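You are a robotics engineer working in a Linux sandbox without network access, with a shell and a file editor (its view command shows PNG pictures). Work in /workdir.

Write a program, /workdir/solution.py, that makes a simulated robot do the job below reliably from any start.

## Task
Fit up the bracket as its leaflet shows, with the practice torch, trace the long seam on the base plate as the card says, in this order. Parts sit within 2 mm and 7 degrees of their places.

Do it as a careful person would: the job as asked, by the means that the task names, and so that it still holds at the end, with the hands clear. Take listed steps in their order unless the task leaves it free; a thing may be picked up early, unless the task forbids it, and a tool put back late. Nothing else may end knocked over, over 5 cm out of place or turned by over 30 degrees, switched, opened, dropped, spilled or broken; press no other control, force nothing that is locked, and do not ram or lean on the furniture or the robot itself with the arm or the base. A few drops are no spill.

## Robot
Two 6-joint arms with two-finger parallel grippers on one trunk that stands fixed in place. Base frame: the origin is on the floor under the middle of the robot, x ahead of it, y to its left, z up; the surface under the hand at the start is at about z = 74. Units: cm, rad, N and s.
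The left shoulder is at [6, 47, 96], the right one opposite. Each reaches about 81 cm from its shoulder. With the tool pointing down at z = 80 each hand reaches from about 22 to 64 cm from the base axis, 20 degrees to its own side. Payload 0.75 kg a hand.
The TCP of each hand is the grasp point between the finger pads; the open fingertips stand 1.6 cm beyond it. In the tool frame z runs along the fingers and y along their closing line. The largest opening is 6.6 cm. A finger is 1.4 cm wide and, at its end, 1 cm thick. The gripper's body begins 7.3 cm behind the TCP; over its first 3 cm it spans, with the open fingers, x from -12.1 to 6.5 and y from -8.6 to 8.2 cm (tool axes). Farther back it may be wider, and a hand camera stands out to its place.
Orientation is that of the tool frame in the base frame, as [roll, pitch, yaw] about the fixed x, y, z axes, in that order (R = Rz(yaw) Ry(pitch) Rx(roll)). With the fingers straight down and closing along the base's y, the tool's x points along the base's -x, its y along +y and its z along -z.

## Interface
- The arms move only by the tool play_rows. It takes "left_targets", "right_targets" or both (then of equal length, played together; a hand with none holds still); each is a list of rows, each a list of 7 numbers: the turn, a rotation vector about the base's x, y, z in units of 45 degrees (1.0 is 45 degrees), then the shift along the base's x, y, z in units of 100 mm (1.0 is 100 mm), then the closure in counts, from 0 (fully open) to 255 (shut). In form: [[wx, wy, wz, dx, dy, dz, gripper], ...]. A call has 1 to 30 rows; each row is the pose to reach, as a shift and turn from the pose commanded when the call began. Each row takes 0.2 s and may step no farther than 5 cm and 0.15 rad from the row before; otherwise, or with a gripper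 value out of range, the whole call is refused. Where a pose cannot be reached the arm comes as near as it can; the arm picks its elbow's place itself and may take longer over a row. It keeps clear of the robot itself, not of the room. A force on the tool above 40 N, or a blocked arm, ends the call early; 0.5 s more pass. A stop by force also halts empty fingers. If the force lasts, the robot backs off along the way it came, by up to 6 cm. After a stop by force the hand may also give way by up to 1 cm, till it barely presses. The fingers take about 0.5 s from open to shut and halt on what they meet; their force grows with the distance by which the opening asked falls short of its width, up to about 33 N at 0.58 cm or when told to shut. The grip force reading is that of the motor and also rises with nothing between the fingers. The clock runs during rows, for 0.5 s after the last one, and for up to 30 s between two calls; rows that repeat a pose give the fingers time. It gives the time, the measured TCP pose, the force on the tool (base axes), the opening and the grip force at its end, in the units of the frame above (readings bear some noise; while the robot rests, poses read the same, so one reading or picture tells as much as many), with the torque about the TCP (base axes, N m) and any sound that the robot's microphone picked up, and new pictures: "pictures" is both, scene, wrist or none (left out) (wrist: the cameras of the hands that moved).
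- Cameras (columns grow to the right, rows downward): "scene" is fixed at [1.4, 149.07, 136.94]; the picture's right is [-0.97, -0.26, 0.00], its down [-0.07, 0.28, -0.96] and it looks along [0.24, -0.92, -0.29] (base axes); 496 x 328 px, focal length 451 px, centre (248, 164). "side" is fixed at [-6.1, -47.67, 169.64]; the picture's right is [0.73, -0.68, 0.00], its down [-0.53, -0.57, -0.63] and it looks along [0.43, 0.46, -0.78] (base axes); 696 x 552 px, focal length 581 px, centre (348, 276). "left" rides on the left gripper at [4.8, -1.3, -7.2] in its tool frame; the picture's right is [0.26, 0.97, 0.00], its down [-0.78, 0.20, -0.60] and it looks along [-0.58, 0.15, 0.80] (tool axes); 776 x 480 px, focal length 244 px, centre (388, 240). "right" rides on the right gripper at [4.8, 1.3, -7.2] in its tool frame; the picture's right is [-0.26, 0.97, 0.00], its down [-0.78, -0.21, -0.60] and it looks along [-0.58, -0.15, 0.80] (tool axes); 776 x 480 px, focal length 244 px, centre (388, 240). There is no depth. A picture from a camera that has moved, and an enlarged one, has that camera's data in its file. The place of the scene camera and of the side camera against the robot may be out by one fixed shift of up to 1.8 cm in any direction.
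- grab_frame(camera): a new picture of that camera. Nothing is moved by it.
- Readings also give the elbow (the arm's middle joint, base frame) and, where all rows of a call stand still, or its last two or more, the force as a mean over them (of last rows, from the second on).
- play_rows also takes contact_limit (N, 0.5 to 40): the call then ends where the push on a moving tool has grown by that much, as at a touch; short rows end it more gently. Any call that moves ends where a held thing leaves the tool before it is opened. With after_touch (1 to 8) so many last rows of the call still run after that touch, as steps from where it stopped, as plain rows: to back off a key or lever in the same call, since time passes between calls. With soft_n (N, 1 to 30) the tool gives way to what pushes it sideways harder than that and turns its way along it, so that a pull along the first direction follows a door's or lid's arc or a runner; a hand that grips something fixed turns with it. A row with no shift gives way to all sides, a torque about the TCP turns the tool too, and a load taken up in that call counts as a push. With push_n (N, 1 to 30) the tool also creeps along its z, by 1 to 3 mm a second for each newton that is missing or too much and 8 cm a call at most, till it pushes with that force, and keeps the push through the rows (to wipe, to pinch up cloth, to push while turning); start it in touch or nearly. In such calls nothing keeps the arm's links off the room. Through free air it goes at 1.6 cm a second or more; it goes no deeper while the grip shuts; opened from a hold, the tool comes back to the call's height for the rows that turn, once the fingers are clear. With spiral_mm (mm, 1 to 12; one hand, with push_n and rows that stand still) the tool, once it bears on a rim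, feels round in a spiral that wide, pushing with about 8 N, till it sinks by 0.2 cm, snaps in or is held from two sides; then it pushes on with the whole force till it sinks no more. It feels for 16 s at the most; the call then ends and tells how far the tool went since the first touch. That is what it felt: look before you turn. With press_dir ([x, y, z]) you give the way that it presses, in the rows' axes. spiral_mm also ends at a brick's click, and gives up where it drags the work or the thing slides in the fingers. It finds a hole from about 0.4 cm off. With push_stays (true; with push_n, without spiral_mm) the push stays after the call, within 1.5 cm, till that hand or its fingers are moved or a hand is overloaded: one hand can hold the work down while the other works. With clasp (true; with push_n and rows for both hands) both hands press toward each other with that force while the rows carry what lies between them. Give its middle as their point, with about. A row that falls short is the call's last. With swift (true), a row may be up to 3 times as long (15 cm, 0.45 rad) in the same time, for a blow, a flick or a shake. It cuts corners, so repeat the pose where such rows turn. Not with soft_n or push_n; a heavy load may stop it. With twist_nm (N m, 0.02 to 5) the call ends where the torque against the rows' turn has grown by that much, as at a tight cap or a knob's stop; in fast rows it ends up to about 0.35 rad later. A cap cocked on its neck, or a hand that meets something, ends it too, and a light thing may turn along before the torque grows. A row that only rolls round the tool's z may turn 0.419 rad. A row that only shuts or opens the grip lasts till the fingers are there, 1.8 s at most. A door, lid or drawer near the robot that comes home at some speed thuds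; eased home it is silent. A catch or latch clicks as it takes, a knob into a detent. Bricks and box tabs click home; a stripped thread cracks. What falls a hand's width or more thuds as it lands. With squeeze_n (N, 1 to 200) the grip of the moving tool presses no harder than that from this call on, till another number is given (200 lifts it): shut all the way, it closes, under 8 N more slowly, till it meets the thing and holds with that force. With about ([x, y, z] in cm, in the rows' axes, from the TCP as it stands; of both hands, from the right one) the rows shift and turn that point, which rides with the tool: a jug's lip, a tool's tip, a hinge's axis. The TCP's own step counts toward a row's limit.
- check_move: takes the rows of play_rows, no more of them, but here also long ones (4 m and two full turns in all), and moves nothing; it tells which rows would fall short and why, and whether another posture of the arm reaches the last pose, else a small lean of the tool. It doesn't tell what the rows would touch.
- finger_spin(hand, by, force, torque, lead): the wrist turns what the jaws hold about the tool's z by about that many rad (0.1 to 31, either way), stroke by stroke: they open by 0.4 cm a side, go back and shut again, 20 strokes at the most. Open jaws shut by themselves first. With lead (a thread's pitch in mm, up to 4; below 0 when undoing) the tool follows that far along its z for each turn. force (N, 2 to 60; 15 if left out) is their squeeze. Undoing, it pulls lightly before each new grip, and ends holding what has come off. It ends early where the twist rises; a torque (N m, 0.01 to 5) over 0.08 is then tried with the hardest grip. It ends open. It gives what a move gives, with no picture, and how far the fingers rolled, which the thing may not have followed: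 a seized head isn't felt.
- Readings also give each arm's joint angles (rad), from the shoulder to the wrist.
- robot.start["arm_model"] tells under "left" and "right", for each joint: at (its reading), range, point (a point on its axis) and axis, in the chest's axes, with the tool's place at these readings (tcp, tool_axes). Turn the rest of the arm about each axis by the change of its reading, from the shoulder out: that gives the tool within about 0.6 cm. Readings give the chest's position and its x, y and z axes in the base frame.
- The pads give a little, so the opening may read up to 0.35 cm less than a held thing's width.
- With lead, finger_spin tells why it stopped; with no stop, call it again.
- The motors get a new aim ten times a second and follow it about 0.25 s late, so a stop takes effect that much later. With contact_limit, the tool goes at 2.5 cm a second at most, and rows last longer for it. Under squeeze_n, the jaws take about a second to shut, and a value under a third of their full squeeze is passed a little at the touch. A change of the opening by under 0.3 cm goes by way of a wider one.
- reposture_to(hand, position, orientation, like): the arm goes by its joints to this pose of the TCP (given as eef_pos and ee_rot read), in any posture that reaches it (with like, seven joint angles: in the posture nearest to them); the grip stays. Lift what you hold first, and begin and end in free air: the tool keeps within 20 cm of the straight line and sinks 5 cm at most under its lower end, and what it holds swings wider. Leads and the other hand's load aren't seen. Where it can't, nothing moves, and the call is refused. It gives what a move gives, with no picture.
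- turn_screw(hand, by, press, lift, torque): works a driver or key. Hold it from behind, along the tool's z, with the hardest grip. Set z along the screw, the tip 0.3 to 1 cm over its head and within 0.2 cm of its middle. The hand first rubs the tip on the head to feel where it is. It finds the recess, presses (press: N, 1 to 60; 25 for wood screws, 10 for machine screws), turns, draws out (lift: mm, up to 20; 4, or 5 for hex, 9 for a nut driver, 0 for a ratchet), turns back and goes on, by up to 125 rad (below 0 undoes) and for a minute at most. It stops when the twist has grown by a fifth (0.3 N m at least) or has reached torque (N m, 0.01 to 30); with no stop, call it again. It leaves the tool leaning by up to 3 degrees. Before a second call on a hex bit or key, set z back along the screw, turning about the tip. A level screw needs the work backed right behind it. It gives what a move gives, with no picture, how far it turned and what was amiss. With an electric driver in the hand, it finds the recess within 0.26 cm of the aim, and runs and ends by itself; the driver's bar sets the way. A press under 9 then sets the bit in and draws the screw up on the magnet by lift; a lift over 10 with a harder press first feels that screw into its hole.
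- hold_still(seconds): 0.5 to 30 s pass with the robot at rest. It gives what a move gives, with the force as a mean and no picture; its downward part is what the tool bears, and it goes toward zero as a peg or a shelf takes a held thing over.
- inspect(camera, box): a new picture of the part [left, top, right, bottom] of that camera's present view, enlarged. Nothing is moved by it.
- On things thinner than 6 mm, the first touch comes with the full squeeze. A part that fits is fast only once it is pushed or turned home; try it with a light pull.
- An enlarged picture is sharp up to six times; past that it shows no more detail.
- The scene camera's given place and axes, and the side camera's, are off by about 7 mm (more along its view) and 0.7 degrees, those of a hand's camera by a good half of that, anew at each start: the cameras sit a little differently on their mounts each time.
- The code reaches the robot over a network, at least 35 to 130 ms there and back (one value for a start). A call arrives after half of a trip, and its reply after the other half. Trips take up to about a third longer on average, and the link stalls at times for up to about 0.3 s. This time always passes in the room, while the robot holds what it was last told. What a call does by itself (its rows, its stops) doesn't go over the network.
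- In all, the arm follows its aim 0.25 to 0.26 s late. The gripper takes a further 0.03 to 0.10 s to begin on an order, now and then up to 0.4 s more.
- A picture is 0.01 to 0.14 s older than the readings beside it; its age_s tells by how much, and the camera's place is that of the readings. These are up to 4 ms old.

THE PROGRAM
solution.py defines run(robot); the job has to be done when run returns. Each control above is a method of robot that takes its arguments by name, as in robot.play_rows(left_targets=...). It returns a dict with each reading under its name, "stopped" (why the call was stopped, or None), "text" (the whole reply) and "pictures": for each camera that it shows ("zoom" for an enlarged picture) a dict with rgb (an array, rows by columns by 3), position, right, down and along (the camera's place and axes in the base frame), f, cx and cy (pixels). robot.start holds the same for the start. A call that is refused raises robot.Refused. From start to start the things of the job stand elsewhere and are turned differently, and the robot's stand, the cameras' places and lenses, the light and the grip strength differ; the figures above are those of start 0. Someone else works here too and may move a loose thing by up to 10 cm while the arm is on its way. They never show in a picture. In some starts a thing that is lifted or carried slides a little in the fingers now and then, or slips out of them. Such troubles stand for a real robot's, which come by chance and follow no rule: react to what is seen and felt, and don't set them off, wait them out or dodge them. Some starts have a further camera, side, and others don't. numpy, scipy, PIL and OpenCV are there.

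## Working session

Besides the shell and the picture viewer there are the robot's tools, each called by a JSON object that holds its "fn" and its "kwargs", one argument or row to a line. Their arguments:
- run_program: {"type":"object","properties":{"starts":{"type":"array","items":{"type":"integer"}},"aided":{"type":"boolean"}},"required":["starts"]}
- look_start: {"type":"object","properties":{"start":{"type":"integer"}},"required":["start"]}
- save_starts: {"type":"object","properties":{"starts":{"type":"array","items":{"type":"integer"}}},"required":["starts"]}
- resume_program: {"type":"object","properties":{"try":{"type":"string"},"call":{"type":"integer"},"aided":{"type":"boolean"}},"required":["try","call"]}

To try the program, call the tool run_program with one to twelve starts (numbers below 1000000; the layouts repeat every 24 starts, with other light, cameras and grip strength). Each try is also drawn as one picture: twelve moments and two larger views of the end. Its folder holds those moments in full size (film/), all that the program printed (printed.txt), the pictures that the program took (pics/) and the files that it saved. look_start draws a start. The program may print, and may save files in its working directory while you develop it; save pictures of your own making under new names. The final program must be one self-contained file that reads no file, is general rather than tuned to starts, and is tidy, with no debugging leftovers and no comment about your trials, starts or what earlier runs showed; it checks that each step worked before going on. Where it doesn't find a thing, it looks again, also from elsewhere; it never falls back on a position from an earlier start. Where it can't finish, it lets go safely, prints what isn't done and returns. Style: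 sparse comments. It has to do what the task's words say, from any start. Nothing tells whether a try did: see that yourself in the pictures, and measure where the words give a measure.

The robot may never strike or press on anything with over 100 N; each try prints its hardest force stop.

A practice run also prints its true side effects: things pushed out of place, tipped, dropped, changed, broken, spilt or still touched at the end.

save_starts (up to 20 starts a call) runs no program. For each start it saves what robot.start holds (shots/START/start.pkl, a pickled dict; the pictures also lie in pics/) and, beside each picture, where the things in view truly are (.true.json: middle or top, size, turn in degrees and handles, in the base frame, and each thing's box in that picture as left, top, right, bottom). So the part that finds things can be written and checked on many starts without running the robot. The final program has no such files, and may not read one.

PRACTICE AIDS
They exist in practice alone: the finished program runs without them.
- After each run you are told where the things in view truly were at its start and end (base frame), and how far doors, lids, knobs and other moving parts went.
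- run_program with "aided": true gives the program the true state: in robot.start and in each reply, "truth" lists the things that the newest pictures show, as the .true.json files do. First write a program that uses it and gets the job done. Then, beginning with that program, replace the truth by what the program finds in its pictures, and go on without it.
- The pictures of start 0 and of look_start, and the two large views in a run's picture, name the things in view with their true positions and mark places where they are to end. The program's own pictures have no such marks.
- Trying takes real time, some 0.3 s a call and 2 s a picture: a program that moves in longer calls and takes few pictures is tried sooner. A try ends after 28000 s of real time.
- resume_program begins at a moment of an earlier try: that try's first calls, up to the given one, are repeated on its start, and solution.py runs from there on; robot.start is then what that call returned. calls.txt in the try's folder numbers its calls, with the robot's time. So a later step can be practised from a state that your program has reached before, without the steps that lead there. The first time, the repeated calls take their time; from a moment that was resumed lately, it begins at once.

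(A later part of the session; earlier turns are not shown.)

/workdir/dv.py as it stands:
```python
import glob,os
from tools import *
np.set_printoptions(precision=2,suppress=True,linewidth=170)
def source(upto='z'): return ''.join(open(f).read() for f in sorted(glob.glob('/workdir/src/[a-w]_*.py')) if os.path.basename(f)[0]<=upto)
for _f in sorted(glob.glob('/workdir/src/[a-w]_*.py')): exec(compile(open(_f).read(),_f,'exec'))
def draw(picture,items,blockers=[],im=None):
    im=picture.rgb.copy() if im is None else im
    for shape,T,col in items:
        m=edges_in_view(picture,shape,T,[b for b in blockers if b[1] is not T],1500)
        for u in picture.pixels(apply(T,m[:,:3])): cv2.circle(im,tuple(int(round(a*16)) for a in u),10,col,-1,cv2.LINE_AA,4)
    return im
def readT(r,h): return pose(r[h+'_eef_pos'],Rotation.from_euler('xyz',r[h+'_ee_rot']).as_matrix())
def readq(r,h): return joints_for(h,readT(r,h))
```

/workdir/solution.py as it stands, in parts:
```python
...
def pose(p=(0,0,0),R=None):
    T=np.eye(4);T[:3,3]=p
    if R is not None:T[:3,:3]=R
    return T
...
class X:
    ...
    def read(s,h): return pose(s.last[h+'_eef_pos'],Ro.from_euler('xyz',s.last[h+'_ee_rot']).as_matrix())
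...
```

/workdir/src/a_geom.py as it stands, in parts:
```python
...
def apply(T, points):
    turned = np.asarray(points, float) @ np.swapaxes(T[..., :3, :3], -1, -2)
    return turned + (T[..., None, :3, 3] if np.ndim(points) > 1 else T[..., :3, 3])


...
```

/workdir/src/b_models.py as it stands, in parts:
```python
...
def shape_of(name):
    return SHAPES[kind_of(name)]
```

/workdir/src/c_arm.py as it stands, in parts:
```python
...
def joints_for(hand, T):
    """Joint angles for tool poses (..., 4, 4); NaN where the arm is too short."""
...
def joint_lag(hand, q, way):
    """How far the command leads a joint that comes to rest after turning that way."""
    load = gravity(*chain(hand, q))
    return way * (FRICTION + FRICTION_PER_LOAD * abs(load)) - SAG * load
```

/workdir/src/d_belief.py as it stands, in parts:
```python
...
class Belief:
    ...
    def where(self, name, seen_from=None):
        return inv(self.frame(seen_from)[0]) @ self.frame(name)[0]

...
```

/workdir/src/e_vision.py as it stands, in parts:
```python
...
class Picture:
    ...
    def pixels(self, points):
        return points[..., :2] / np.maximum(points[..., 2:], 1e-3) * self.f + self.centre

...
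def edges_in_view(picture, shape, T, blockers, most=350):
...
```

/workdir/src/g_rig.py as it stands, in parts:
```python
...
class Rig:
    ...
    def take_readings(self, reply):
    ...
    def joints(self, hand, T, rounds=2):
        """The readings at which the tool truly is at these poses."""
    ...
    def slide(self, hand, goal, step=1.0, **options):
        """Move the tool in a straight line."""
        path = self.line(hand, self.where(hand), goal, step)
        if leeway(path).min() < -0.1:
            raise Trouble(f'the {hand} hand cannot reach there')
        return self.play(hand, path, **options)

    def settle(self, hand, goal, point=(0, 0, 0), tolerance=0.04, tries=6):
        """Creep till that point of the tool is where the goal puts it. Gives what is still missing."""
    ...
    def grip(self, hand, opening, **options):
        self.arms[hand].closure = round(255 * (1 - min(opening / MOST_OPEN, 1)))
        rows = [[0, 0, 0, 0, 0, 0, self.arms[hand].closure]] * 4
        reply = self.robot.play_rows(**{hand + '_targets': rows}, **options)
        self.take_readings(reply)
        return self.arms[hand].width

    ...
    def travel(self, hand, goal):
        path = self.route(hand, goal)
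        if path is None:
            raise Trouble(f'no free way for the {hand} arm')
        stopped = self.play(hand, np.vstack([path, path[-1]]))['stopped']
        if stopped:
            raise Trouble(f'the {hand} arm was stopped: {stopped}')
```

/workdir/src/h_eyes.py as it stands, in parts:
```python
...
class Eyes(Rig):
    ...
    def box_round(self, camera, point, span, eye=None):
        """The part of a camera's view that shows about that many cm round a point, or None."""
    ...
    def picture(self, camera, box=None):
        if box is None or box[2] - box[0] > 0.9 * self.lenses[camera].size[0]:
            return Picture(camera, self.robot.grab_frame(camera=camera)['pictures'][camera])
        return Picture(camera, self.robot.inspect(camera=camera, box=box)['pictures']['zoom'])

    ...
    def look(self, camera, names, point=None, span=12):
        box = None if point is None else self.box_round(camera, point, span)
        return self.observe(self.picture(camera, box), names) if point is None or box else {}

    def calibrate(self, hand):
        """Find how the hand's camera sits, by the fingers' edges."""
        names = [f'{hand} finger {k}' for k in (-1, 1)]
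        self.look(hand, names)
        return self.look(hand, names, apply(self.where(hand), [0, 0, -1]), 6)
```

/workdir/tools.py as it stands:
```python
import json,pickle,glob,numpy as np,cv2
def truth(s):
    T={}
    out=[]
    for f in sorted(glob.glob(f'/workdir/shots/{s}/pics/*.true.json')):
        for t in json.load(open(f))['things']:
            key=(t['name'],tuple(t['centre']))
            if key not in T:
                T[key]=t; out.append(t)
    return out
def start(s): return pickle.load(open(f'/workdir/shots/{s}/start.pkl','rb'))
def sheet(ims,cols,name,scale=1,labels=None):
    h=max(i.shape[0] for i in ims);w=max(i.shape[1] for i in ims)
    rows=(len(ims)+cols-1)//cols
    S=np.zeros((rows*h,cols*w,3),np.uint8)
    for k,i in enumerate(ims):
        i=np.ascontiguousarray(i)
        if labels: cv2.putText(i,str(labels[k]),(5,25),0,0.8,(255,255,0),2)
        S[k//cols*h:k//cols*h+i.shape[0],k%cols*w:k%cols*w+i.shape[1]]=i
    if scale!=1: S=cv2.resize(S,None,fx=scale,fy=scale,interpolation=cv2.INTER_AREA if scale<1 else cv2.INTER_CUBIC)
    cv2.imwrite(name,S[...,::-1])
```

```bash
cd /workdir && ls runs/011_start4/pics | head -8; cat runs/011_start4/pics/$(ls runs/011_start4/pics | grep json | head -1); df -h /workdir | tail -1; du -sh runs
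cat > src/y_dev.py <<'E'


# ================================================================ DEV ONLY
import pickle, time, traceback, sys
np.set_printoptions(precision=2, suppress=True, linewidth=200)


class Recorder:
    def __init__(self, robot):
        self.robot, self.start, self.Refused, self.log = robot, robot.start, robot.Refused, [('start', {}, self.slim(robot.start))]
        self.truth = robot.start.get('truth')
        self.last = robot.start

    def slim(self, r):
        r = dict(r)
        r['pictures'] = {k: {**v, 'rgb': cv2.imencode('.jpg', v['rgb'], [cv2.IMWRITE_JPEG_QUALITY, 97, cv2.IMWRITE_JPEG_SAMPLING_FACTOR, cv2.IMWRITE_JPEG_SAMPLING_FACTOR_444])[1]} for k, v in (r.get('pictures') or {}).items()}
        return r

    def __getattr__(self, name):
        def call(**kw):
            r = getattr(self.robot, name)(**kw)
            self.log.append((name, kw, self.slim(r)))
            if r.get('truth'): self.truth = r['truth']
            if 'clock' in r and 'left_eef_pos' in r: self.last = r
            if r.get('stopped'): note('STOP', r['stopped'][:150])
            return r
        return call


REC = None
TRACE = []
def note(*a):
    TRACE.append(' '.join([f'[{len(REC.log) - 1 if REC else 0}]'] + [str(x) for x in a]))


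def overlay(rig, picture, names, found):
    im = picture.rgb.copy()
    im = (255 * (im / 255) ** 0.7).astype('u1')
    screens = rig.screens(picture.camera)
    for n in names:
        shape = FINGERS[int(n.split()[-1])][0] if 'finger' in n else shape_of(n)
        T = rig.where(n, picture.camera + ' camera')
        m = edges_in_view(picture, shape, T, [b for k, b in screens if k != n], 400)
        col = (0, 255, 0) if found.get(n, 0) >= 0.5 else (255, 0, 255)
        for u in picture.pixels(apply(T, m[:, :3])): cv2.circle(im, tuple(int(round(a * 16)) for a in u), 12, col, -1, cv2.LINE_AA, 4)
    cv2.putText(im, f'{len(REC.log) - 1} {picture.camera} ' + ' '.join(f'{k}:{v:.2f}' for k, v in found.items()), (4, 16), 0, 0.5, (255, 255, 0), 1, cv2.LINE_AA)
    cv2.imwrite(f'o{len(REC.log) - 1:04d}_{picture.camera}.jpg', im[..., ::-1])


_observe = Eyes.observe
def observe(self, picture, names, *a, **k):
    before = {n: self.where(n, picture.camera + ' camera') for n in names}
    found = _observe(self, picture, names, *a, **k)
    note('see', picture.camera, f'x{picture.f / self.lenses[picture.camera].f:.1f}', ' '.join(
        f"{n}:{v:.2f}/{gap(before[n], self.where(n, picture.camera + ' camera'))[0]:.2f}" for n, v in found.items()))
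    overlay(self, picture, names, found)
    return found
Eyes.observe = observe


def harness(robot, body):
    global REC
    REC = Recorder(robot)
    t = time.process_time()
    try:
        body(REC)
    except Exception:
        note(traceback.format_exc()); print(traceback.format_exc()[-600:])
    note('cpu', round(time.process_time() - t))
    pickle.dump(REC.log, open('log.pkl', 'wb'))
    open('trace.txt', 'w').write('\n'.join(TRACE) + '\n')


JIGS = [(51,-17),(55,-20),(53,-9),(46,-3),(51,-22),(53,-16),(51.5,-19.2),(52,-13),(50,-16),(57,-17),(51.9,-19),(49,-19),(54,-21),(51,-19),(57,-4),(50,-9),(57,-24),(47,-15),(56,6),(52,-13),(58,-21),(47,-18),(51.5,-19),(52,-20)]
E
cat > mk.py <<'E'
import sys,glob
src=''.join(open(f).read() for f in sorted(glob.glob('/workdir/src/[a-w]_*.py')))
if len(sys.argv)>1: src+=open('/workdir/src/y_dev.py').read()+''.join('\n'+open(f).read() for f in sys.argv[1:])
compile(src,'solution.py','exec');open('/workdir/solution.py','w').write(src);print(src.count('\n'),'lines')
E
mkdir -p ex; cat > ex/e1.py <<'E'
DOWN=np.diag([-1.,1,-1])
def tool(yaw=0,pitch=0,roll=0): return rot(EZ*rad(yaw))@rot(-EY*rad(pitch))@rot(EX*rad(roll))@DOWN
def setup(robot,jig):
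    r=Eyes(robot);b=r.belief
    t={x['name']:x for x in robot.start['truth']}
    w=t['web plate'];B=pose(np.r_[w['centre'][:2],74],rot(EZ*rad(w['yaw'])))@pose([0,-12,0])
    b.put('board',None,B,[1e-4,1e-4,.02],[.2,.2,1e-3]);b.put('jig',None,pose([*jig,74],rot(EZ*rad(-90))),[1e-4,1e-4,.08],[1,1,1e-3])
    for n in ON_BOARD: b.put(n,'board',ON_BOARD[n],0.01,0.05)
    r.things=['jig','board',*ON_BOARD]
    names=list(r.things)
    r.travel('left',r.joints('left',pose([30,20,98],tool(-20,10))));r.travel('right',r.joints('right',pose([32,-25,98],tool(20,10))))
    for h in HANDS: r.calibrate(h);r.look(h,names)
    r.look('side',names,r.where('jig')[:3,3]+[-3,12,0],45)
    for h,p,R in (('left',[36,10,90],tool(-10,0)),('left',[30,25,95],tool(-50,20)),('right',[42,-18,90],tool(0,-5)),('right',[36,-30,92],tool(60,15))):
        r.travel(h,r.joints(h,pose(p,R)));r.look(h,names)
    note('jig',r.where('jig')[:3,3],'board',r.where('board')[:3,3],B[:3,3])
    return r
E
cat > ex/e1b.py <<'E'
def body(robot):
    r=setup(robot,(51.5,-19));h='right';rng=np.random.default_rng(1)
    play=r.play
    for p,R in (([50,-16,86],tool(0,15)),([40,-5,88],tool(30,40))):
        r.travel(h,r.joints(h,pose(p,R)));note('travel',r.where(h)[:3,3]-p)
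        for k in range(10):
            G=pose(p+rng.normal(size=3)*(0.5 if k<5 else 0.15),rot(rng.normal(size=3)*0.01)@R);out=[]
            for i in range(6):
                m=r.settle(h,G,[0,0,3],tries=1,tolerance=0.03);out.append((10*(apply(r.where(h),[0,0,3])-apply(G,[0,0,3]))).round(1).tolist())
                if m<0.03:break
            note('settle',out,np.degrees(gap(r.where(h),G)[1]).round(2))
    r.grip(h,0);note('shut',r.arms[h].width)
    for R in (tool(0,0),tool(30,45),tool(30,-30),tool(0,0,30),tool(120,0,-45)):
        p=np.array([38,-6,79.]);r.travel(h,r.joints(h,pose(p+[0,0,2],R)));r.slide(h,pose(p-[0,0,2],R));r.settle(h,pose(p-[0,0,2],R))
        r.look('side',[f'right finger {k}' for k in (-1,1)],p-[0,0,2],14);r.look('left',[f'right finger {k}' for k in (-1,1)]+['jig','board'],p-[0,0,2],30);r.look(h,['jig','board'])
        f0=r.arms[h].force
        rep=r.slide(h,pose(p-[0,0,8],R),0.2,contact_limit=4);T=r.where(h)
        note('touch',T[:3,3]-[0,0,74],'down in tool',-T[2,:3],f0,r.arms[h].force,'visual',(apply(T,FINGERS[1][1].corners)[:,2].min()-74).round(2))
        r.picture('side',r.box_round('side',p-[0,0,4],8))
        for k in range(3):
            rep=robot.play_rows(right_targets=[[0,0,0,0,0,-0.05*min(i+1,2),255] for i in range(4)]);r.take_readings(rep);note('  press',k+1,r.where(h)[:3,3]-T[:3,3],r.arms[h].force)
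        r.take_readings(robot.play_rows(right_targets=[[0,0,0,0,0,0.1*(i+1),255] for i in range(3)]))
        r.slide(h,pose(p+[0,0,2],R));note('  up',r.where(h)[:3,3]-p-[0,0,2])
def run(robot): harness(robot,body)
E
python3 mk.py ex/e1.py ex/e1b.py
```

```text
000_left.json
000_left.png
000_right.json
000_right.png
000_scene.json
000_scene.png
000_side.json
000_side.png
{"position": [30.61, -1.29, 103.55], "right": [-0.2565, 0.9665, 0.0111], "down": [0.78, 0.2002, 0.5929], "along": [0.5708, 0.1608, -0.8052], "f": 244.0, "cx": 388.0, "cy": 240.0, "age_s": 0.106}/dev/vda        252G  2.2G   79G   3% /
448M	runs
1117 lines
```

{"fn": "run_program", "kwargs": {
  "starts": [22],
  "aided": true
}}

```text
start 22: the program ran to its end; ended at 220 s after 163 calls; force stops 2, the hardest at 42 N; side effects: none; picture: runs/012_start22/film.png
truly, at the start (base frame, cm): base plate middle [32.3, 12.1, 76.7], turned -96.0 degrees; web plate middle [53.6, 9.8, 77.9], turned -96.0 degrees; small gusset middle [43.6, 14.1, 77.5], turned -6.0 degrees; end plate middle [43.3, 7.7, 78.2], turned -6.0 degrees; red lock pin middle [47.9, 3.8, 77.4], turned 18.0 degrees; red lock pin middle [62.3, 17.7, 76.2], turned -176.0 degrees; practice torch middle [36.4, -21.9, 75.5], turned 152.0 degrees; cream parts board middle [41.7, 11.0, 75.7], turned -96.0 degrees; torch run card middle [70.7, -40.8, 87.3], turned -90.0 degrees
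truly, at the end (base frame, cm): base plate middle [32.3, 12.1, 76.7], turned -96.0 degrees; web plate middle [53.6, 9.8, 77.9], turned -96.0 degrees; small gusset middle [43.6, 14.1, 77.5], turned -6.0 degrees; end plate middle [43.3, 7.7, 78.2], turned -6.0 degrees; red lock pin middle [47.9, 3.8, 77.4], turned 18.0 degrees; red lock pin middle [62.3, 17.7, 76.2], turned -176.0 degrees; practice torch middle [36.4, -21.9, 75.5], turned 152.0 degrees; cream parts board middle [41.7, 11.0, 75.7], turned -96.0 degrees; leaflet middle [77.8, 1.7, 87.3], turned -93.0 degrees
truly, parts that move: teal mailer left inner wall turns from 90 (shut) to 0 (open) degrees: -0 at the start, -0 to -0 on the way, -0 at the end
Traceback (most recent call last):
  File "solution.py", line 1066, in harness
    body(REC)
    ~~~~^^^^^
  File "solution.py", line 1107, in body
    p=np.array([38,-6,79.]);r.travel(h,r.joints(h,pose(p+[0,0,2],R)));r.slide(h,pose(p-[0,0,2],R));r.settle(h,pose(p-[0,0,2],R))
                            ~~~~~~~~^^^^^^^^^^^^^^^^^^^^^^^^^^^^^^^^^
  File "solution.py", line 930, in travel
    raise Trouble(f'no free way for the {hand} arm')
<run_path>.Trouble: no free way for the right arm
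```

```bash
cd /workdir && cat runs/012_start22/trace.txt | cut -c1-260; cat > ov.py <<'E'
import sys,glob
from tools import *
d=glob.glob(f'/workdir/runs/{sys.argv[1]}*')[0];lo,hi=int(sys.argv[2]),int(sys.argv[3])
fs=[f for f in sorted(glob.glob(d+'/o*.jpg')) if lo<=int(f.split('/')[-1][1:5])<=hi and (len(sys.argv)<6 or sys.argv[5] in f)]
ims=[cv2.imread(f)[...,::-1] for f in fs][:20]
cols=min(len(ims),2 if len(ims)<=4 else 3 if len(ims)<=9 else 4)
sheet(ims,cols,'/tmp/a.png',float(sys.argv[4]) if len(sys.argv)>4 else min(1,1800/776/cols));print(len(fs))
E
python3 ov.py 012 0 30
```

```text
[3] see left x1.0 left finger -1:0.86/0.78 left finger 1:0.93/0.81
[4] see left x2.9 left finger -1:0.85/0.01 left finger 1:0.91/0.02
[5] see left x1.0 board:0.78/1.10 base:0.85/1.00 web:0.80/1.12 gusset:0.80/1.09 end:0.67/1.14
[6] see right x1.0 right finger -1:0.84/0.69 right finger 1:0.84/0.69
[7] see right x2.4 right finger -1:0.84/0.01 right finger 1:0.82/0.01
[8] see right x1.0 jig:0.77/0.66 board:0.83/0.75 base:0.83/0.64
[9] see side x2.3 jig:0.83/1.74 board:0.84/1.70 base:0.89/1.68 web:0.79/1.73 end:0.95/1.72
[11] see left x1.0 board:0.89/0.12 base:0.84/0.12 web:0.89/0.08 gusset:0.77/0.11 end:0.85/0.12
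[13] see left x1.0 jig:0.74/0.42 board:0.68/0.22 base:0.80/0.18 web:0.78/0.26 gusset:0.83/0.22 end:0.62/0.24
[15] see right x1.0 jig:0.85/0.08 board:0.78/0.13 end:0.97/0.10
[17] see right x1.0 jig:0.78/0.33 board:0.83/0.45 web:0.70/0.39 gusset:0.71/0.45 end:0.67/0.44
[17] jig [ 51.73 -18.9   74.  ] board [41.7  11.13 74.  ] [41.67 11.05 74.  ]
[18] travel [-0.17  0.3   0.44]
[24] settle [[0.2, 0.3, 0.2], [-0.5, -1.6, -1.5], [-0.9, 0.1, -1.7], [1.4, 1.1, 1.6], [-1.6, -1.4, -2.8], [1.5, -0.3, 1.5]] 0.31
[27] settle [[1.4, 1.8, -0.2], [-1.0, -0.2, -0.2], [-0.1, -0.2, 0.3], [-0.1, -0.2, 0.3], [-0.1, -0.2, 0.3], [-0.1, -0.2, 0.3]] 0.29
[33] settle [[0.7, -0.1, 0.1], [-0.6, -0.6, -0.1], [-1.4, 0.6, 0.4], [0.2, -0.9, 0.0], [0.1, 0.5, 1.0], [0.2, 0.8, 0.9]] 0.72
[39] settle [[-0.3, -0.6, -0.5], [-0.1, -0.6, 0.1], [0.1, 0.9, 0.1], [-0.4, -0.1, 0.3], [1.1, 0.7, 0.1], [-0.2, -0.0, -0.8]] 0.2
[45] settle [[-1.1, -0.3, -1.6], [0.7, -0.5, 0.4], [0.8, -0.1, 0.7], [0.2, -0.5, -0.1], [0.1, 0.5, 0.7], [-0.8, 0.2, -0.3]] 0.33
[51] settle [[-1.5, -0.1, 0.5], [0.4, 0.2, 0.3], [-1.7, -0.6, -2.0], [0.6, -0.6, 0.9], [0.9, 0.5, 0.2], [-1.2, -0.9, -2.4]] 0.26
[57] settle [[1.6, 2.5, 0.4], [0.0, -0.7, 0.5], [-0.1, -0.3, 0.5], [0.4, 0.5, 0.4], [-0.6, -0.8, 0.1], [0.2, 0.3, -0.2]] 0.7
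[63] settle [[-1.1, 0.0, 2.2], [1.2, 1.6, 1.3], [-0.2, -2.6, -1.0], [0.1, 1.4, 0.5], [0.2, 0.3, -0.2], [-0.4, 0.5, -0.6]] 0.62
[69] settle [[0.3, -0.9, 0.0], [-0.2, 0.3, 0.1], [0.4, 1.0, 0.2], [-1.4, -1.3, -3.5], [0.0, 0.2, 1.7], [-0.1, 0.4, -0.5]] 0.37
[75] settle [[1.1, -1.2, -1.3], [-0.9, -1.0, -1.0], [0.4, 0.9, 1.4], [0.4, 0.9, 0.6], [0.5, -1.0, 0.5], [-0.4, 0.3, 0.6]] 0.4
[76] travel [ 0.23  0.04 -0.17]
[82] settle [[1.1, 0.7, 4.3], [-1.8, -0.8, -1.7], [0.6, 0.0, -0.1], [1.1, 0.4, 0.5], [-1.6, 0.3, -0.8], [1.3, -0.8, -0.5]] 0.32
[87] settle [[0.1, -0.5, 1.5], [0.2, 0.7, 1.0], [-0.1, -0.3, -0.4], [-1.1, -0.5, -1.3], [-0.1, -0.1, -0.4], [-0.1, -0.1, -0.4]] 0.43
[93] settle [[0.8, 0.3, -2.2], [-0.7, -0.2, -0.3], [0.4, 1.4, 0.9], [-0.3, -1.5, -0.6], [0.0, 0.8, 1.1], [-0.0, 0.7, 0.9]] 0.41
[99] settle [[0.2, -1.8, -0.8], [-0.2, 0.5, 0.5], [0.2, 1.2, 1.0], [-1.1, -1.7, -1.1], [0.6, -0.4, 1.1], [-0.2, 0.1, 0.7]] 0.36
[102] settle [[0.4, 0.9, 0.5], [-0.1, 0.3, -0.2], [-0.0, -0.2, 0.1]] 0.24
[108] settle [[-1.2, 0.4, -2.6], [-0.6, -0.5, -1.7], [1.5, -0.8, 1.0], [-1.8, 0.9, 0.5], [1.2, -0.9, 0.6], [0.6, 1.1, 1.8]] 0.61
[114] settle [[-0.3, 0.1, -0.5], [0.9, -0.0, 0.9], [-1.1, -0.3, -1.7], [-0.3, 0.3, 0.5], [-0.1, 0.1, 0.7], [-0.7, -0.7, -1.1]] 0.51
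[120] settle [[-0.0, 1.0, 0.9], [-0.1, -0.4, 0.5], [1.4, -0.4, 0.7], [-0.3, 0.7, 0.9], [0.2, 0.1, 0.7], [0.2, -0.2, 0.7]] 0.36
[126] settle [[-0.8, -0.5, -0.5], [0.8, 1.1, 0.5], [-0.5, 0.4, -1.0], [0.0, 0.6, -0.5], [0.5, -1.2, -0.2], [-0.1, -1.5, -1.1]] 0.84
[132] settle [[-0.2, 0.6, -2.7], [-0.7, -0.3, -0.5], [0.5, 0.7, 1.3], [0.5, 0.2, 0.6], [0.9, -0.8, 0.0], [-0.9, -0.2, -0.1]] 0.36
[133] shut 0.02
[139] see side x6.0 right finger -1:0.84/0.06
[140] see left x2.7 jig:0.68/0.04 board:0.86/0.05
[141] see right x1.0 board:0.63/0.08
[142] STOP stopped in row 10 (right hand): the force on the tool changed by as much as was asked; the commanded pose now lies on the row's line, as far along as 
[142] touch [37.85 -5.99  1.6 ] down in tool [-0.01  0.    1.  ] [-4.2 -4.2  0.6] [-1.1 -1.8  0.6] visual 0.05
[144]   press 1 [ 0.02  0.03 -0.01] [-5.7 -8.1  9. ]
[145]   press 2 [ 0.05  0.05 -0.02] [-14.9 -19.7  25.5]
[146] STOP stopped in row 4 (right hand): the force on the tool passed its limit at 42 N (the readings are from after the stop); the commanded pose is now the me
[146]   press 3 [ 0.14  0.13 -0.  ] [-5.6 -7.7 12.4]
[148]   up [0.61 0.4  1.89]
[154] see side x6.0 
[155] see left x2.7 jig:0.74/0.02 board:0.85/0.02
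[156] see right x1.0 jig:0.15/0.59 board:0.81/0.72
[157] STOP stopped in row 11 (right hand): the force on the tool changed by as much as was asked; the commanded pose now lies on the row's line, as far along as 
[157] touch [38.27 -5.82  1.65] down in tool [0.72 0.01 0.69] [-0.1 -2.5  2.5] [2.3 2.5 3.1] visual -0.09
[159]   press 1 [ 0.07  0.21 -0.01] [-6.5 -7.6 11.7]
[160]   press 2 [ 0.17  0.44 -0.03] [-14.3 -15.9  23.7]
[161] STOP stopped in row 3 (right hand): the force on the tool passed its limit at 40 N (the readings are from after the stop); the commanded pose is now the me
[161]   press 3 [ 0.27  0.73 -0.04] [-0.8 -0.7  4.2]
[163]   up [0.32 0.02 1.24]
[163] Traceback (most recent call last):
  File "solution.py", line 1066, in harness
    body(REC)
    ~~~~^^^^^
  File "solution.py", line 1107, in body
    p=np.array([38,-6,79.]);r.travel(h,r.joints(h,pose(p+[0,0,2],R)));r.slide(h,pose(p-[0,0,2],R));r.settle(h,pose(p-[0,0,2],R))
                            ~~~~~~~~^^^^^^^^^^^^^^^^^^^^^^^^^^^^^^^^^
  File "solution.py", line 930, in travel
    raise Trouble(f'no free way for the {hand} arm')
<run_path>.Trouble: no free way for the right arm

[163] cpu 10
11
```

View /tmp/a.png

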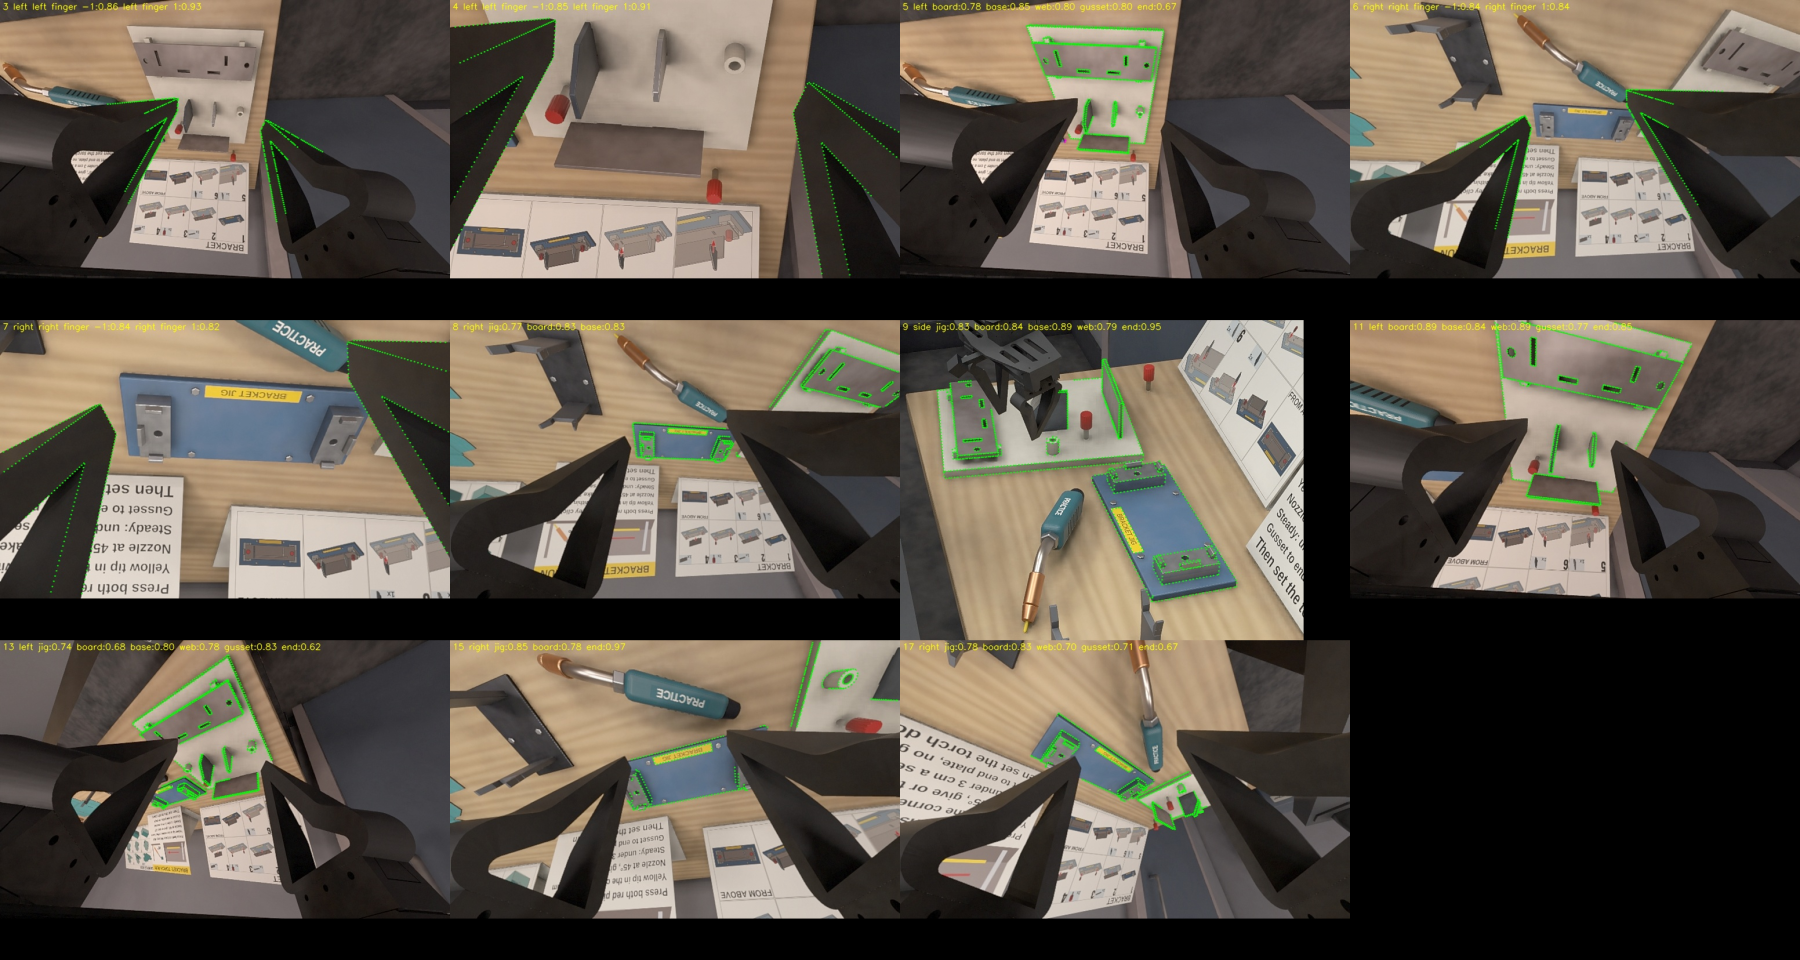

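```bash
cd /workdir && cat > t1.py <<'E'
from dv import *
L=pickle.load(open('runs/012_start22/log.pkl','rb'))
print(L[146][2]['stopped']);print(L[145][2]['text'][:900])
h='right';C=readT(L[18][2],h);prev=None
q0=readq(L[18][2],h)
for i in range(19,58):
    n,kw,r=L[i];row=np.array(kw['right_targets'][-1])
    C2=pose(C[:3,3]+row[3:6]*10,rot(row[:3]*np.pi/4)@C[:3,:3]);da=joints_for(h,C2)-joints_for(h,C);C=C2
    q=readq(r,h);print(i,len(kw['right_targets']),(da*1e3).round(1),((q-q0)*1e3).round(1),((joints_for(h,C)-q)*1e3).round(1),np.delete(r['right_joint angles'],2)*1000);q0=q
E
python3 t1.py
```

```text
stopped in row 4 (right hand): the force on the tool passed its limit at 42 N (the readings are from after the stop); the commanded pose is now the measured one
clock: 193.4
left_eef_pos: [30.14, 25.21, 95.36]
left_ee_rot: [-3.126, 0.318, 2.269]
left_contact_force: [0.4, -0.6, 1.2]
left_mean force: [0.21, -0.09, 0.13]
left_ft_torque: [0.02, 0.03, -0.02]
left_width: 6.58
left_grasp_force: 0.0
left_joint angles: [0.689, -0.227, 0.0, 2.218, 0.096, 0.843, -0.239]
left_elbow: [5.19, 47.6, 126.8]
right_eef_pos: [37.75, -5.8, 75.61]
right_ee_rot: [3.133, 0.016, 3.124]
right_contact_force: [-14.9, -19.7, 25.5]
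right_mean force: [-13.07, -17.66, 24.18]
right_ft_torque: [-0.17, 0.24, 0.05]
right_width: 0.02
right_grasp_force: 23.6
right_joint angles: [0.918, 0.84, 0.0, 1.292, -0.009, 0.993, 0.939]
right_elbow: [21.94, -25.94, 111.43]
right joints allow a turn about the tool's z of: [2.094, -4.014]
chest position: [-0.05, -0.04, 96.01]
chest axes: [[1.0, 0.0, 0.0006], [0.0, 1.0, 0.0003], [-0.0006, -0.0003, 1.0]]
19 3 [-15.3  35.3 -63.4  40.8  64.4 -42.6] [-11.2  38.6 -70.   40.2  68.9 -39.7] [-4.1 -3.3  6.6  0.6 -4.5 -3. ] [ 682.  620. 1346. -201.  977.  782.]
20 3 [  8.2   0.1  15.5 -11.1  -0.    8.8] [  2.    0.7   5.3 -11.7   0.3   9.5] [ 2.  -3.8 16.8  1.2 -4.8 -3.7] [ 686.  620. 1353. -213.  977.  791.]
21 3 [  0.1  -0.2 -19.2   9.2   1.1  -9.2] [ 0.   0.1  0.2  8.1 -4.2 -6.4] [ 2.2 -4.1 -2.6  2.3  0.5 -6.5] [ 686.  620. 1351. -206.  974.  785.]
22 3 [ 0.1 -0.1 -5.4 -7.2  5.5  5.5] [  2.4   1.  -11.7  -9.9   7.1   4.9] [-0.1 -5.2  3.7  5.  -1.2 -5.9] [ 688.  620. 1342. -213.  979.  787.]
23 3 [-8.2  0.3 17.9 11.   1.1 -7.9] [ -5.    0.1  12.2  14.3  -2.8 -12.7] [-3.3 -5.1  9.3  1.7  2.8 -1.2] [ 682.  620. 1353. -199.  977.  777.]
24 3 [  8.9  -0.3 -22.1 -11.6   3.7  13.4] [  2.1   0.6 -14.5 -10.9   8.8   7.9] [ 3.5 -6.   1.8  1.  -2.2  4.3] [ 684.  620. 1339. -211.  986.  784.]
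25 3 [  1.4 -61.4  69.6  10.3 -53.6   7.3] [  1.5 -22.7  48.6   8.7 -50.    8.5] [  3.3 -44.7  22.8   2.6  -5.9   3.1] [ 686.  599. 1386. -202.  939.  794.]
26 3 [-0.1 -4.7  7.3 -6.6  7.4 -5.2] [ 1.1 -5.9  9.9 -3.   2.5 -1.2] [  2.1 -43.5  20.1  -0.9  -0.9  -0.9] [ 688.  593. 1395. -204.  941.  791.]
27 3 [-7.3  0.  -0.4  0.4 -9.8  0.1] [-0.8 -1.9  2.7 -2.1 -6.2 -1.4] [ -4.4 -41.5  17.1   1.6  -4.6   0.5] [ 686.  590. 1400. -208.  934.  791.]
28 3 [ -5.2  -0.7  17.3   5.4 -14.3  13.4] [ -6.7   0.   15.3   3.3 -14.2  12.4] [ -2.9 -42.3  19.    3.7  -4.6   1.5] [ 681.  590. 1415. -204.  916.  805.]
29 3 [ 7.5 -1.1  2.4 -5.6 -0.5 -7.2] [ 0.8 -4.   7.9 -0.6 -3.9  0.8] [  3.8 -39.3  13.6  -1.3  -1.2  -6.5] [ 681.  586. 1424. -204.  913.  803.]
30 3 [ 0.4 -0.   0.2 -1.3 -3.7 -3.7] [ 3.8 -2.1  3.  -4.  -3.3 -6.3] [  0.4 -37.3  10.8   1.5  -1.7  -3.9] [ 684.  585. 1424. -209.  913.  799.]
31 3 [-9.6  0.1  1.2  6.4 -5.5  6.8] [-6.9  1.4 -2.2  8.6 -0.6 -0.4] [ -2.4 -38.6  14.1  -0.7  -6.6   3.3] [ 677.  585. 1424. -201.  909.  798.]
32 3 [  9.5  -0.    0.8 -10.2  -1.6   3.4] [  5.8  -2.1   2.2 -11.8  -3.7  13.6] [  1.3 -36.6  12.7   0.8  -4.5  -6.9] [ 682.  585. 1426. -213.  908.  812.]
33 3 [ -8.7   0.1   2.3  10.   -2.7 -14.8] [-0.2 -1.   2.6  0.8 -5.2 -4.2] [ -7.2 -35.5  12.4  10.1  -2.  -17.5] [ 682.  583. 1428. -211.  904.  806.]
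34 3 [ -4.   41.5 -38.9  15.8  46.1 -32.1] [ -6.9   7.6 -23.5  21.5  39.3 -43.1] [-4.3 -1.6 -3.   4.4  4.8 -6.5] [ 677.  590. 1405. -190.  941.  764.]
35 3 [  9.2   0.9  -2.4 -11.7   1.6  17. ] [ 0.5  1.2 -4.6 -1.1  5.8  2.5] [ 4.5 -1.9 -0.8 -6.3  0.5  8. ] [ 677.  590. 1401. -190.  946.  766.]
36 3 [ 2.7  0.2 15.5 -6.5 -9.6 10.2] [  6.1   0.3   1.8 -13.1  -5.9  17.7] [ 1.1 -2.  12.9  0.3 -3.1  0.5] [ 682.  592. 1401. -204.  941.  784.]
37 3 [ -9.5  -0.1 -14.9  11.3   9.1 -12.1] [-2.7 -0.1 -2.2  6.6  7.1 -4.7] [-5.7 -2.   0.2  5.1 -1.1 -6.9] [ 679.  592. 1400. -197.  948.  778.]
38 3 [ -0.8   0.2  15.6   0.4 -10.4  -3.1] [-3.3  1.  -0.2  6.4 -8.7 -4.9] [-3.1 -2.8 16.  -0.9 -2.8 -5.1] [ 677.  592. 1400. -190.  939.  775.]
39 3 [  8.7  -0.1   0.  -10.1  12.6   6. ] [ 2.6  0.6  1.5 -5.4  4.9 -0.9] [ 3.  -3.4 14.5 -5.6  4.9  1.8] [ 679.  592. 1401. -195.  946.  773.]
40 5 [  3.1 -76.1  80.  -19.3 -48.8  30. ] [  4.5 -40.3  80.3 -20.5 -40.5  26.3] [  1.6 -39.3  14.3  -4.5  -3.4   5.5] [ 684.  553. 1482. -218.  906.  801.]
41 3 [ -7.3  -2.5 -14.7   5.   -2.2   4.2] [-1.3 -1.5 -3.3 -3.1  0.7 12.3] [ -4.4 -40.3   2.9   3.6  -6.3  -2.7] [ 682.  552. 1478. -220.  904.  812.]
42 3 [ -0.1  -0.8  16.4   4.3  -2.9 -12.3] [-0.2 -0.4 -0.7  1.7 -0.1 -7.2] [ -4.4 -40.6  20.    6.2  -9.2  -7.8] [ 682.  550. 1478. -218.  904.  805.]
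43 3 [ 0.1 -0.4  3.3  2.4 -2.8 -0.9] [-0.2 -1.2  5.5  0.2 -4.9  0.4] [ -4.1 -39.8  17.8   8.4  -7.   -9.1] [ 682.  550. 1484. -218.  901.  805.]
44 3 [  0.3  -0.1 -14.6   2.2   0.3  -1.3] [-0.5 -0.6 -2.6  6.4  1.3 -3.1] [ -3.3 -39.4   5.8   4.1  -8.   -7.4] [ 682.  550. 1480. -213.  901.  803.]
45 3 [ 6.7  0.1 16.9 -8.7 -2.4  6.1] [-0.1 -2.1  7.4  0.8 -6.5 -2.6] [  3.5 -37.2  15.3  -5.4  -3.9   1.3] [ 682.  546. 1487. -211.  894.  799.]
46 6 [ -23.8   81.7 -102.7   36.5   30.2  -44.8] [-12.7  46.  -85.5  22.4  25.  -33.2] [ -7.7  -1.5  -1.9   8.7   1.3 -10.4] [ 668.  593. 1401. -187.  920.  764.]
47 3 [-4.4  4.9 -8.1  8.9  2.9 -5.9] [-6.4  4.9 -9.5 14.1  2.5 -9.4] [-5.7 -1.5 -0.5  3.5  1.7 -6.8] [ 663.  599. 1393. -175.  923.  757.]
48 3 [ 8.1  0.2 15.4 -9.7  0.5  8. ] [ 2.1 -0.1  8.  -3.  -2.1  3.1] [ 0.3 -1.2  6.9 -3.3  4.2 -1.9] [ 665.  599. 1400. -176.  922.  759.]
49 3 [ -0.   -0.  -20.5  -2.4   2.4   0.8] [ 0.7  0.2 -9.7 -8.6  7.2  4.2] [-0.4 -1.4 -3.8  2.9 -0.6 -5.4] [ 665.  599. 1389. -185.  927.  764.]
50 3 [ -6.8   0.2  16.8  10.3 -10.3  -7.8] [-2.4  1.1  0.4  9.8 -6.3 -6. ] [-4.8 -2.3 12.6  3.4 -4.6 -7.1] [ 663.  599. 1391. -178.  920.  759.]
51 3 [ 7.8 -0.1  0.5 -7.8 10.4  6.6] [ 1.6  0.4  7.9 -3.6 -0.6  2.1] [ 1.5 -2.8  5.3 -0.7  6.4 -2.7] [ 665.  599. 1398. -180.  922.  759.]
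52 3 [ 15.6 -47.2  16.  -42.3  -8.9  49.9] [ 16.8  -5.8   1.7 -39.7   2.8  46.7] [  0.2 -44.2  19.6  -3.4  -5.3   0.5] [ 681.  593. 1400. -220.  923.  808.]
53 3 [-7.5 -6.7 13.6 -1.5 -4.7  2.1] [-2.2 -8.7 15.1 -2.3 -3.8  7.1] [ -5.1 -42.1  18.1  -2.6  -6.3  -4.5] [ 679.  585. 1415. -220.  920.  813.]
54 3 [ 0.5  0.   2.2  4.8 -5.3 -8.9] [-0.5 -0.9  1.7  3.  -3.1 -9.8] [ -4.1 -41.1  18.6  -0.8  -8.5  -3.6] [ 679.  585. 1415. -218.  918.  805.]
55 3 [ 7.  -0.   2.5 -6.7 -4.5  9.4] [ 2.4  0.3  1.5 -6.4 -5.5  9.3] [  0.5 -41.4  19.6  -1.1  -7.4  -3.4] [ 681.  585. 1419. -225.  911.  813.]
56 3 [-7.5  0.   0.2  8.1  7.8 -8.4] [-2.9 -3.2  5.3  6.8 -0.7 -6.5] [ -4.1 -38.2  14.4   0.2   1.1  -5.4] [ 679.  581. 1424. -218.  909.  808.]
57 3 [  7.3  -0.    1.3  -7.4 -11.3   7. ] [  1.2  -0.7   4.2  -3.7 -11.    0.1] [  2.  -37.6  11.6  -3.5   0.8   1.6] [ 679.  581. 1428. -222.  899.  808.]
```

```bash
cd /workdir && cat > ex/e1b.py <<'E'
def body(robot):
    r=setup(robot,(51.5,-19));h='right';rng=np.random.default_rng(1)
    def raw(rows):
        rep=robot.play_rows(right_targets=rows);r.take_readings(rep);return r.arms[h].pose[:3,3]*10,r.arms[h].q*1e3
    r.travel(h,r.joints(h,pose([50,-16,89],tool(0,15))));r.slide(h,pose([50,-16,86],tool(0,15)))
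    p0,q0=r.arms[h].pose[:3,3]*10,r.arms[h].q*1e3
    for name,d,n,reps in (('zero',[0,0,0],1,6),('zero3',[0,0,0],3,4),('+y',[0,.03,0],1,14),('-y',[0,-.03,0],1,20),('+x',[.03,0,0],1,14),('-x',[-.03,0,0],1,20),('-z',[0,0,-.05],1,12)):
        for k in range(reps):
            p,q=raw([[0,0,0,*np.array(d)/10,0]]*n);note(name,k,(p-p0).round(1),(q-q0).round(1))
        r.take_readings(robot.hold_still(seconds=3));note('still',(r.arms[h].pose[:3,3]*10-p0).round(1))
    r.arms[h].aim=r.arms[h].q+joint_lag(h,r.arms[h].q,r.arms[h].way)
    r.grip(h,0);note('shut',r.arms[h].width)
    for R in (tool(210,-40),tool(-60,0,40),tool(120,0,-40),tool(30,60)):
      try:
        p=np.array([36,-9,79.5]);r.travel(h,r.joints(h,pose(p+[0,0,3],R)));r.slide(h,pose(p-[0,0,2],R))
        r.look('side',[f'right finger {k}' for k in (-1,1)],p-[0,0,2],14);r.look('left',[f'right finger {k}' for k in (-1,1)]+['jig','board'],p-[0,0,2],30);r.look(h,['jig','board'])
        f0=r.arms[h].force
        rep=r.slide(h,pose(p-[0,0,6],R),0.2,contact_limit=4);T=r.where(h)
        note('touch',T[:3,3]-[0,0,74],'down in tool',-T[2,:3],f0,r.arms[h].force,'visual',(apply(T,np.vstack([FINGERS[k][1].corners for k in (-1,1)]))[:,2].min()-74).round(2))
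        r.picture('side',r.box_round('side',p-[0,0,4],8))
        r.slide(h,pose(p+[0,0,3],R));note('  up',r.where(h)[:3,3]-p-[0,0,3])
      except Trouble as e: note(e)
def run(robot): harness(robot,body)
E
python3 mk.py ex/e1.py ex/e1b.py
```

```text
1116 lines
```

{"fn": "run_program", "kwargs": {
  "starts": [22],
  "aided": true
}}

```text
start 22: the program ran to its end; ended at 202 s after 152 calls; force stops 0; side effects: none; picture: runs/013_start22/film.png
truly, at the start (base frame, cm): base plate middle [32.3, 12.1, 76.7], turned -96.0 degrees; web plate middle [53.6, 9.8, 77.9], turned -96.0 degrees; small gusset middle [43.6, 14.1, 77.5], turned -6.0 degrees; end plate middle [43.3, 7.7, 78.2], turned -6.0 degrees; red lock pin middle [47.9, 3.8, 77.4], turned 18.0 degrees; red lock pin middle [62.3, 17.7, 76.2], turned -176.0 degrees; practice torch middle [36.4, -21.9, 75.5], turned 152.0 degrees; cream parts board middle [41.7, 11.0, 75.7], turned -96.0 degrees; torch run card middle [70.7, -40.8, 87.3], turned -90.0 degrees
truly, at the end (base frame, cm): base plate middle [32.3, 12.1, 76.7], turned -96.0 degrees; web plate middle [53.6, 9.8, 77.9], turned -96.0 degrees; small gusset middle [43.6, 14.1, 77.5], turned -6.0 degrees; end plate middle [43.3, 7.7, 78.2], turned -6.0 degrees; red lock pin middle [47.9, 3.8, 77.4], turned 18.0 degrees; red lock pin middle [62.3, 17.7, 76.2], turned -176.0 degrees; practice torch middle [36.4, -21.9, 75.5], turned 152.0 degrees; cream parts board middle [41.7, 11.0, 75.7], turned -96.0 degrees; leaflet middle [77.8, 1.7, 87.3], turned -93.0 degrees
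truly, parts that move: teal mailer left inner wall turns from 90 (shut) to 0 (open) degrees: -0 at the start, -0 to -0 on the way, -0 at the end
```

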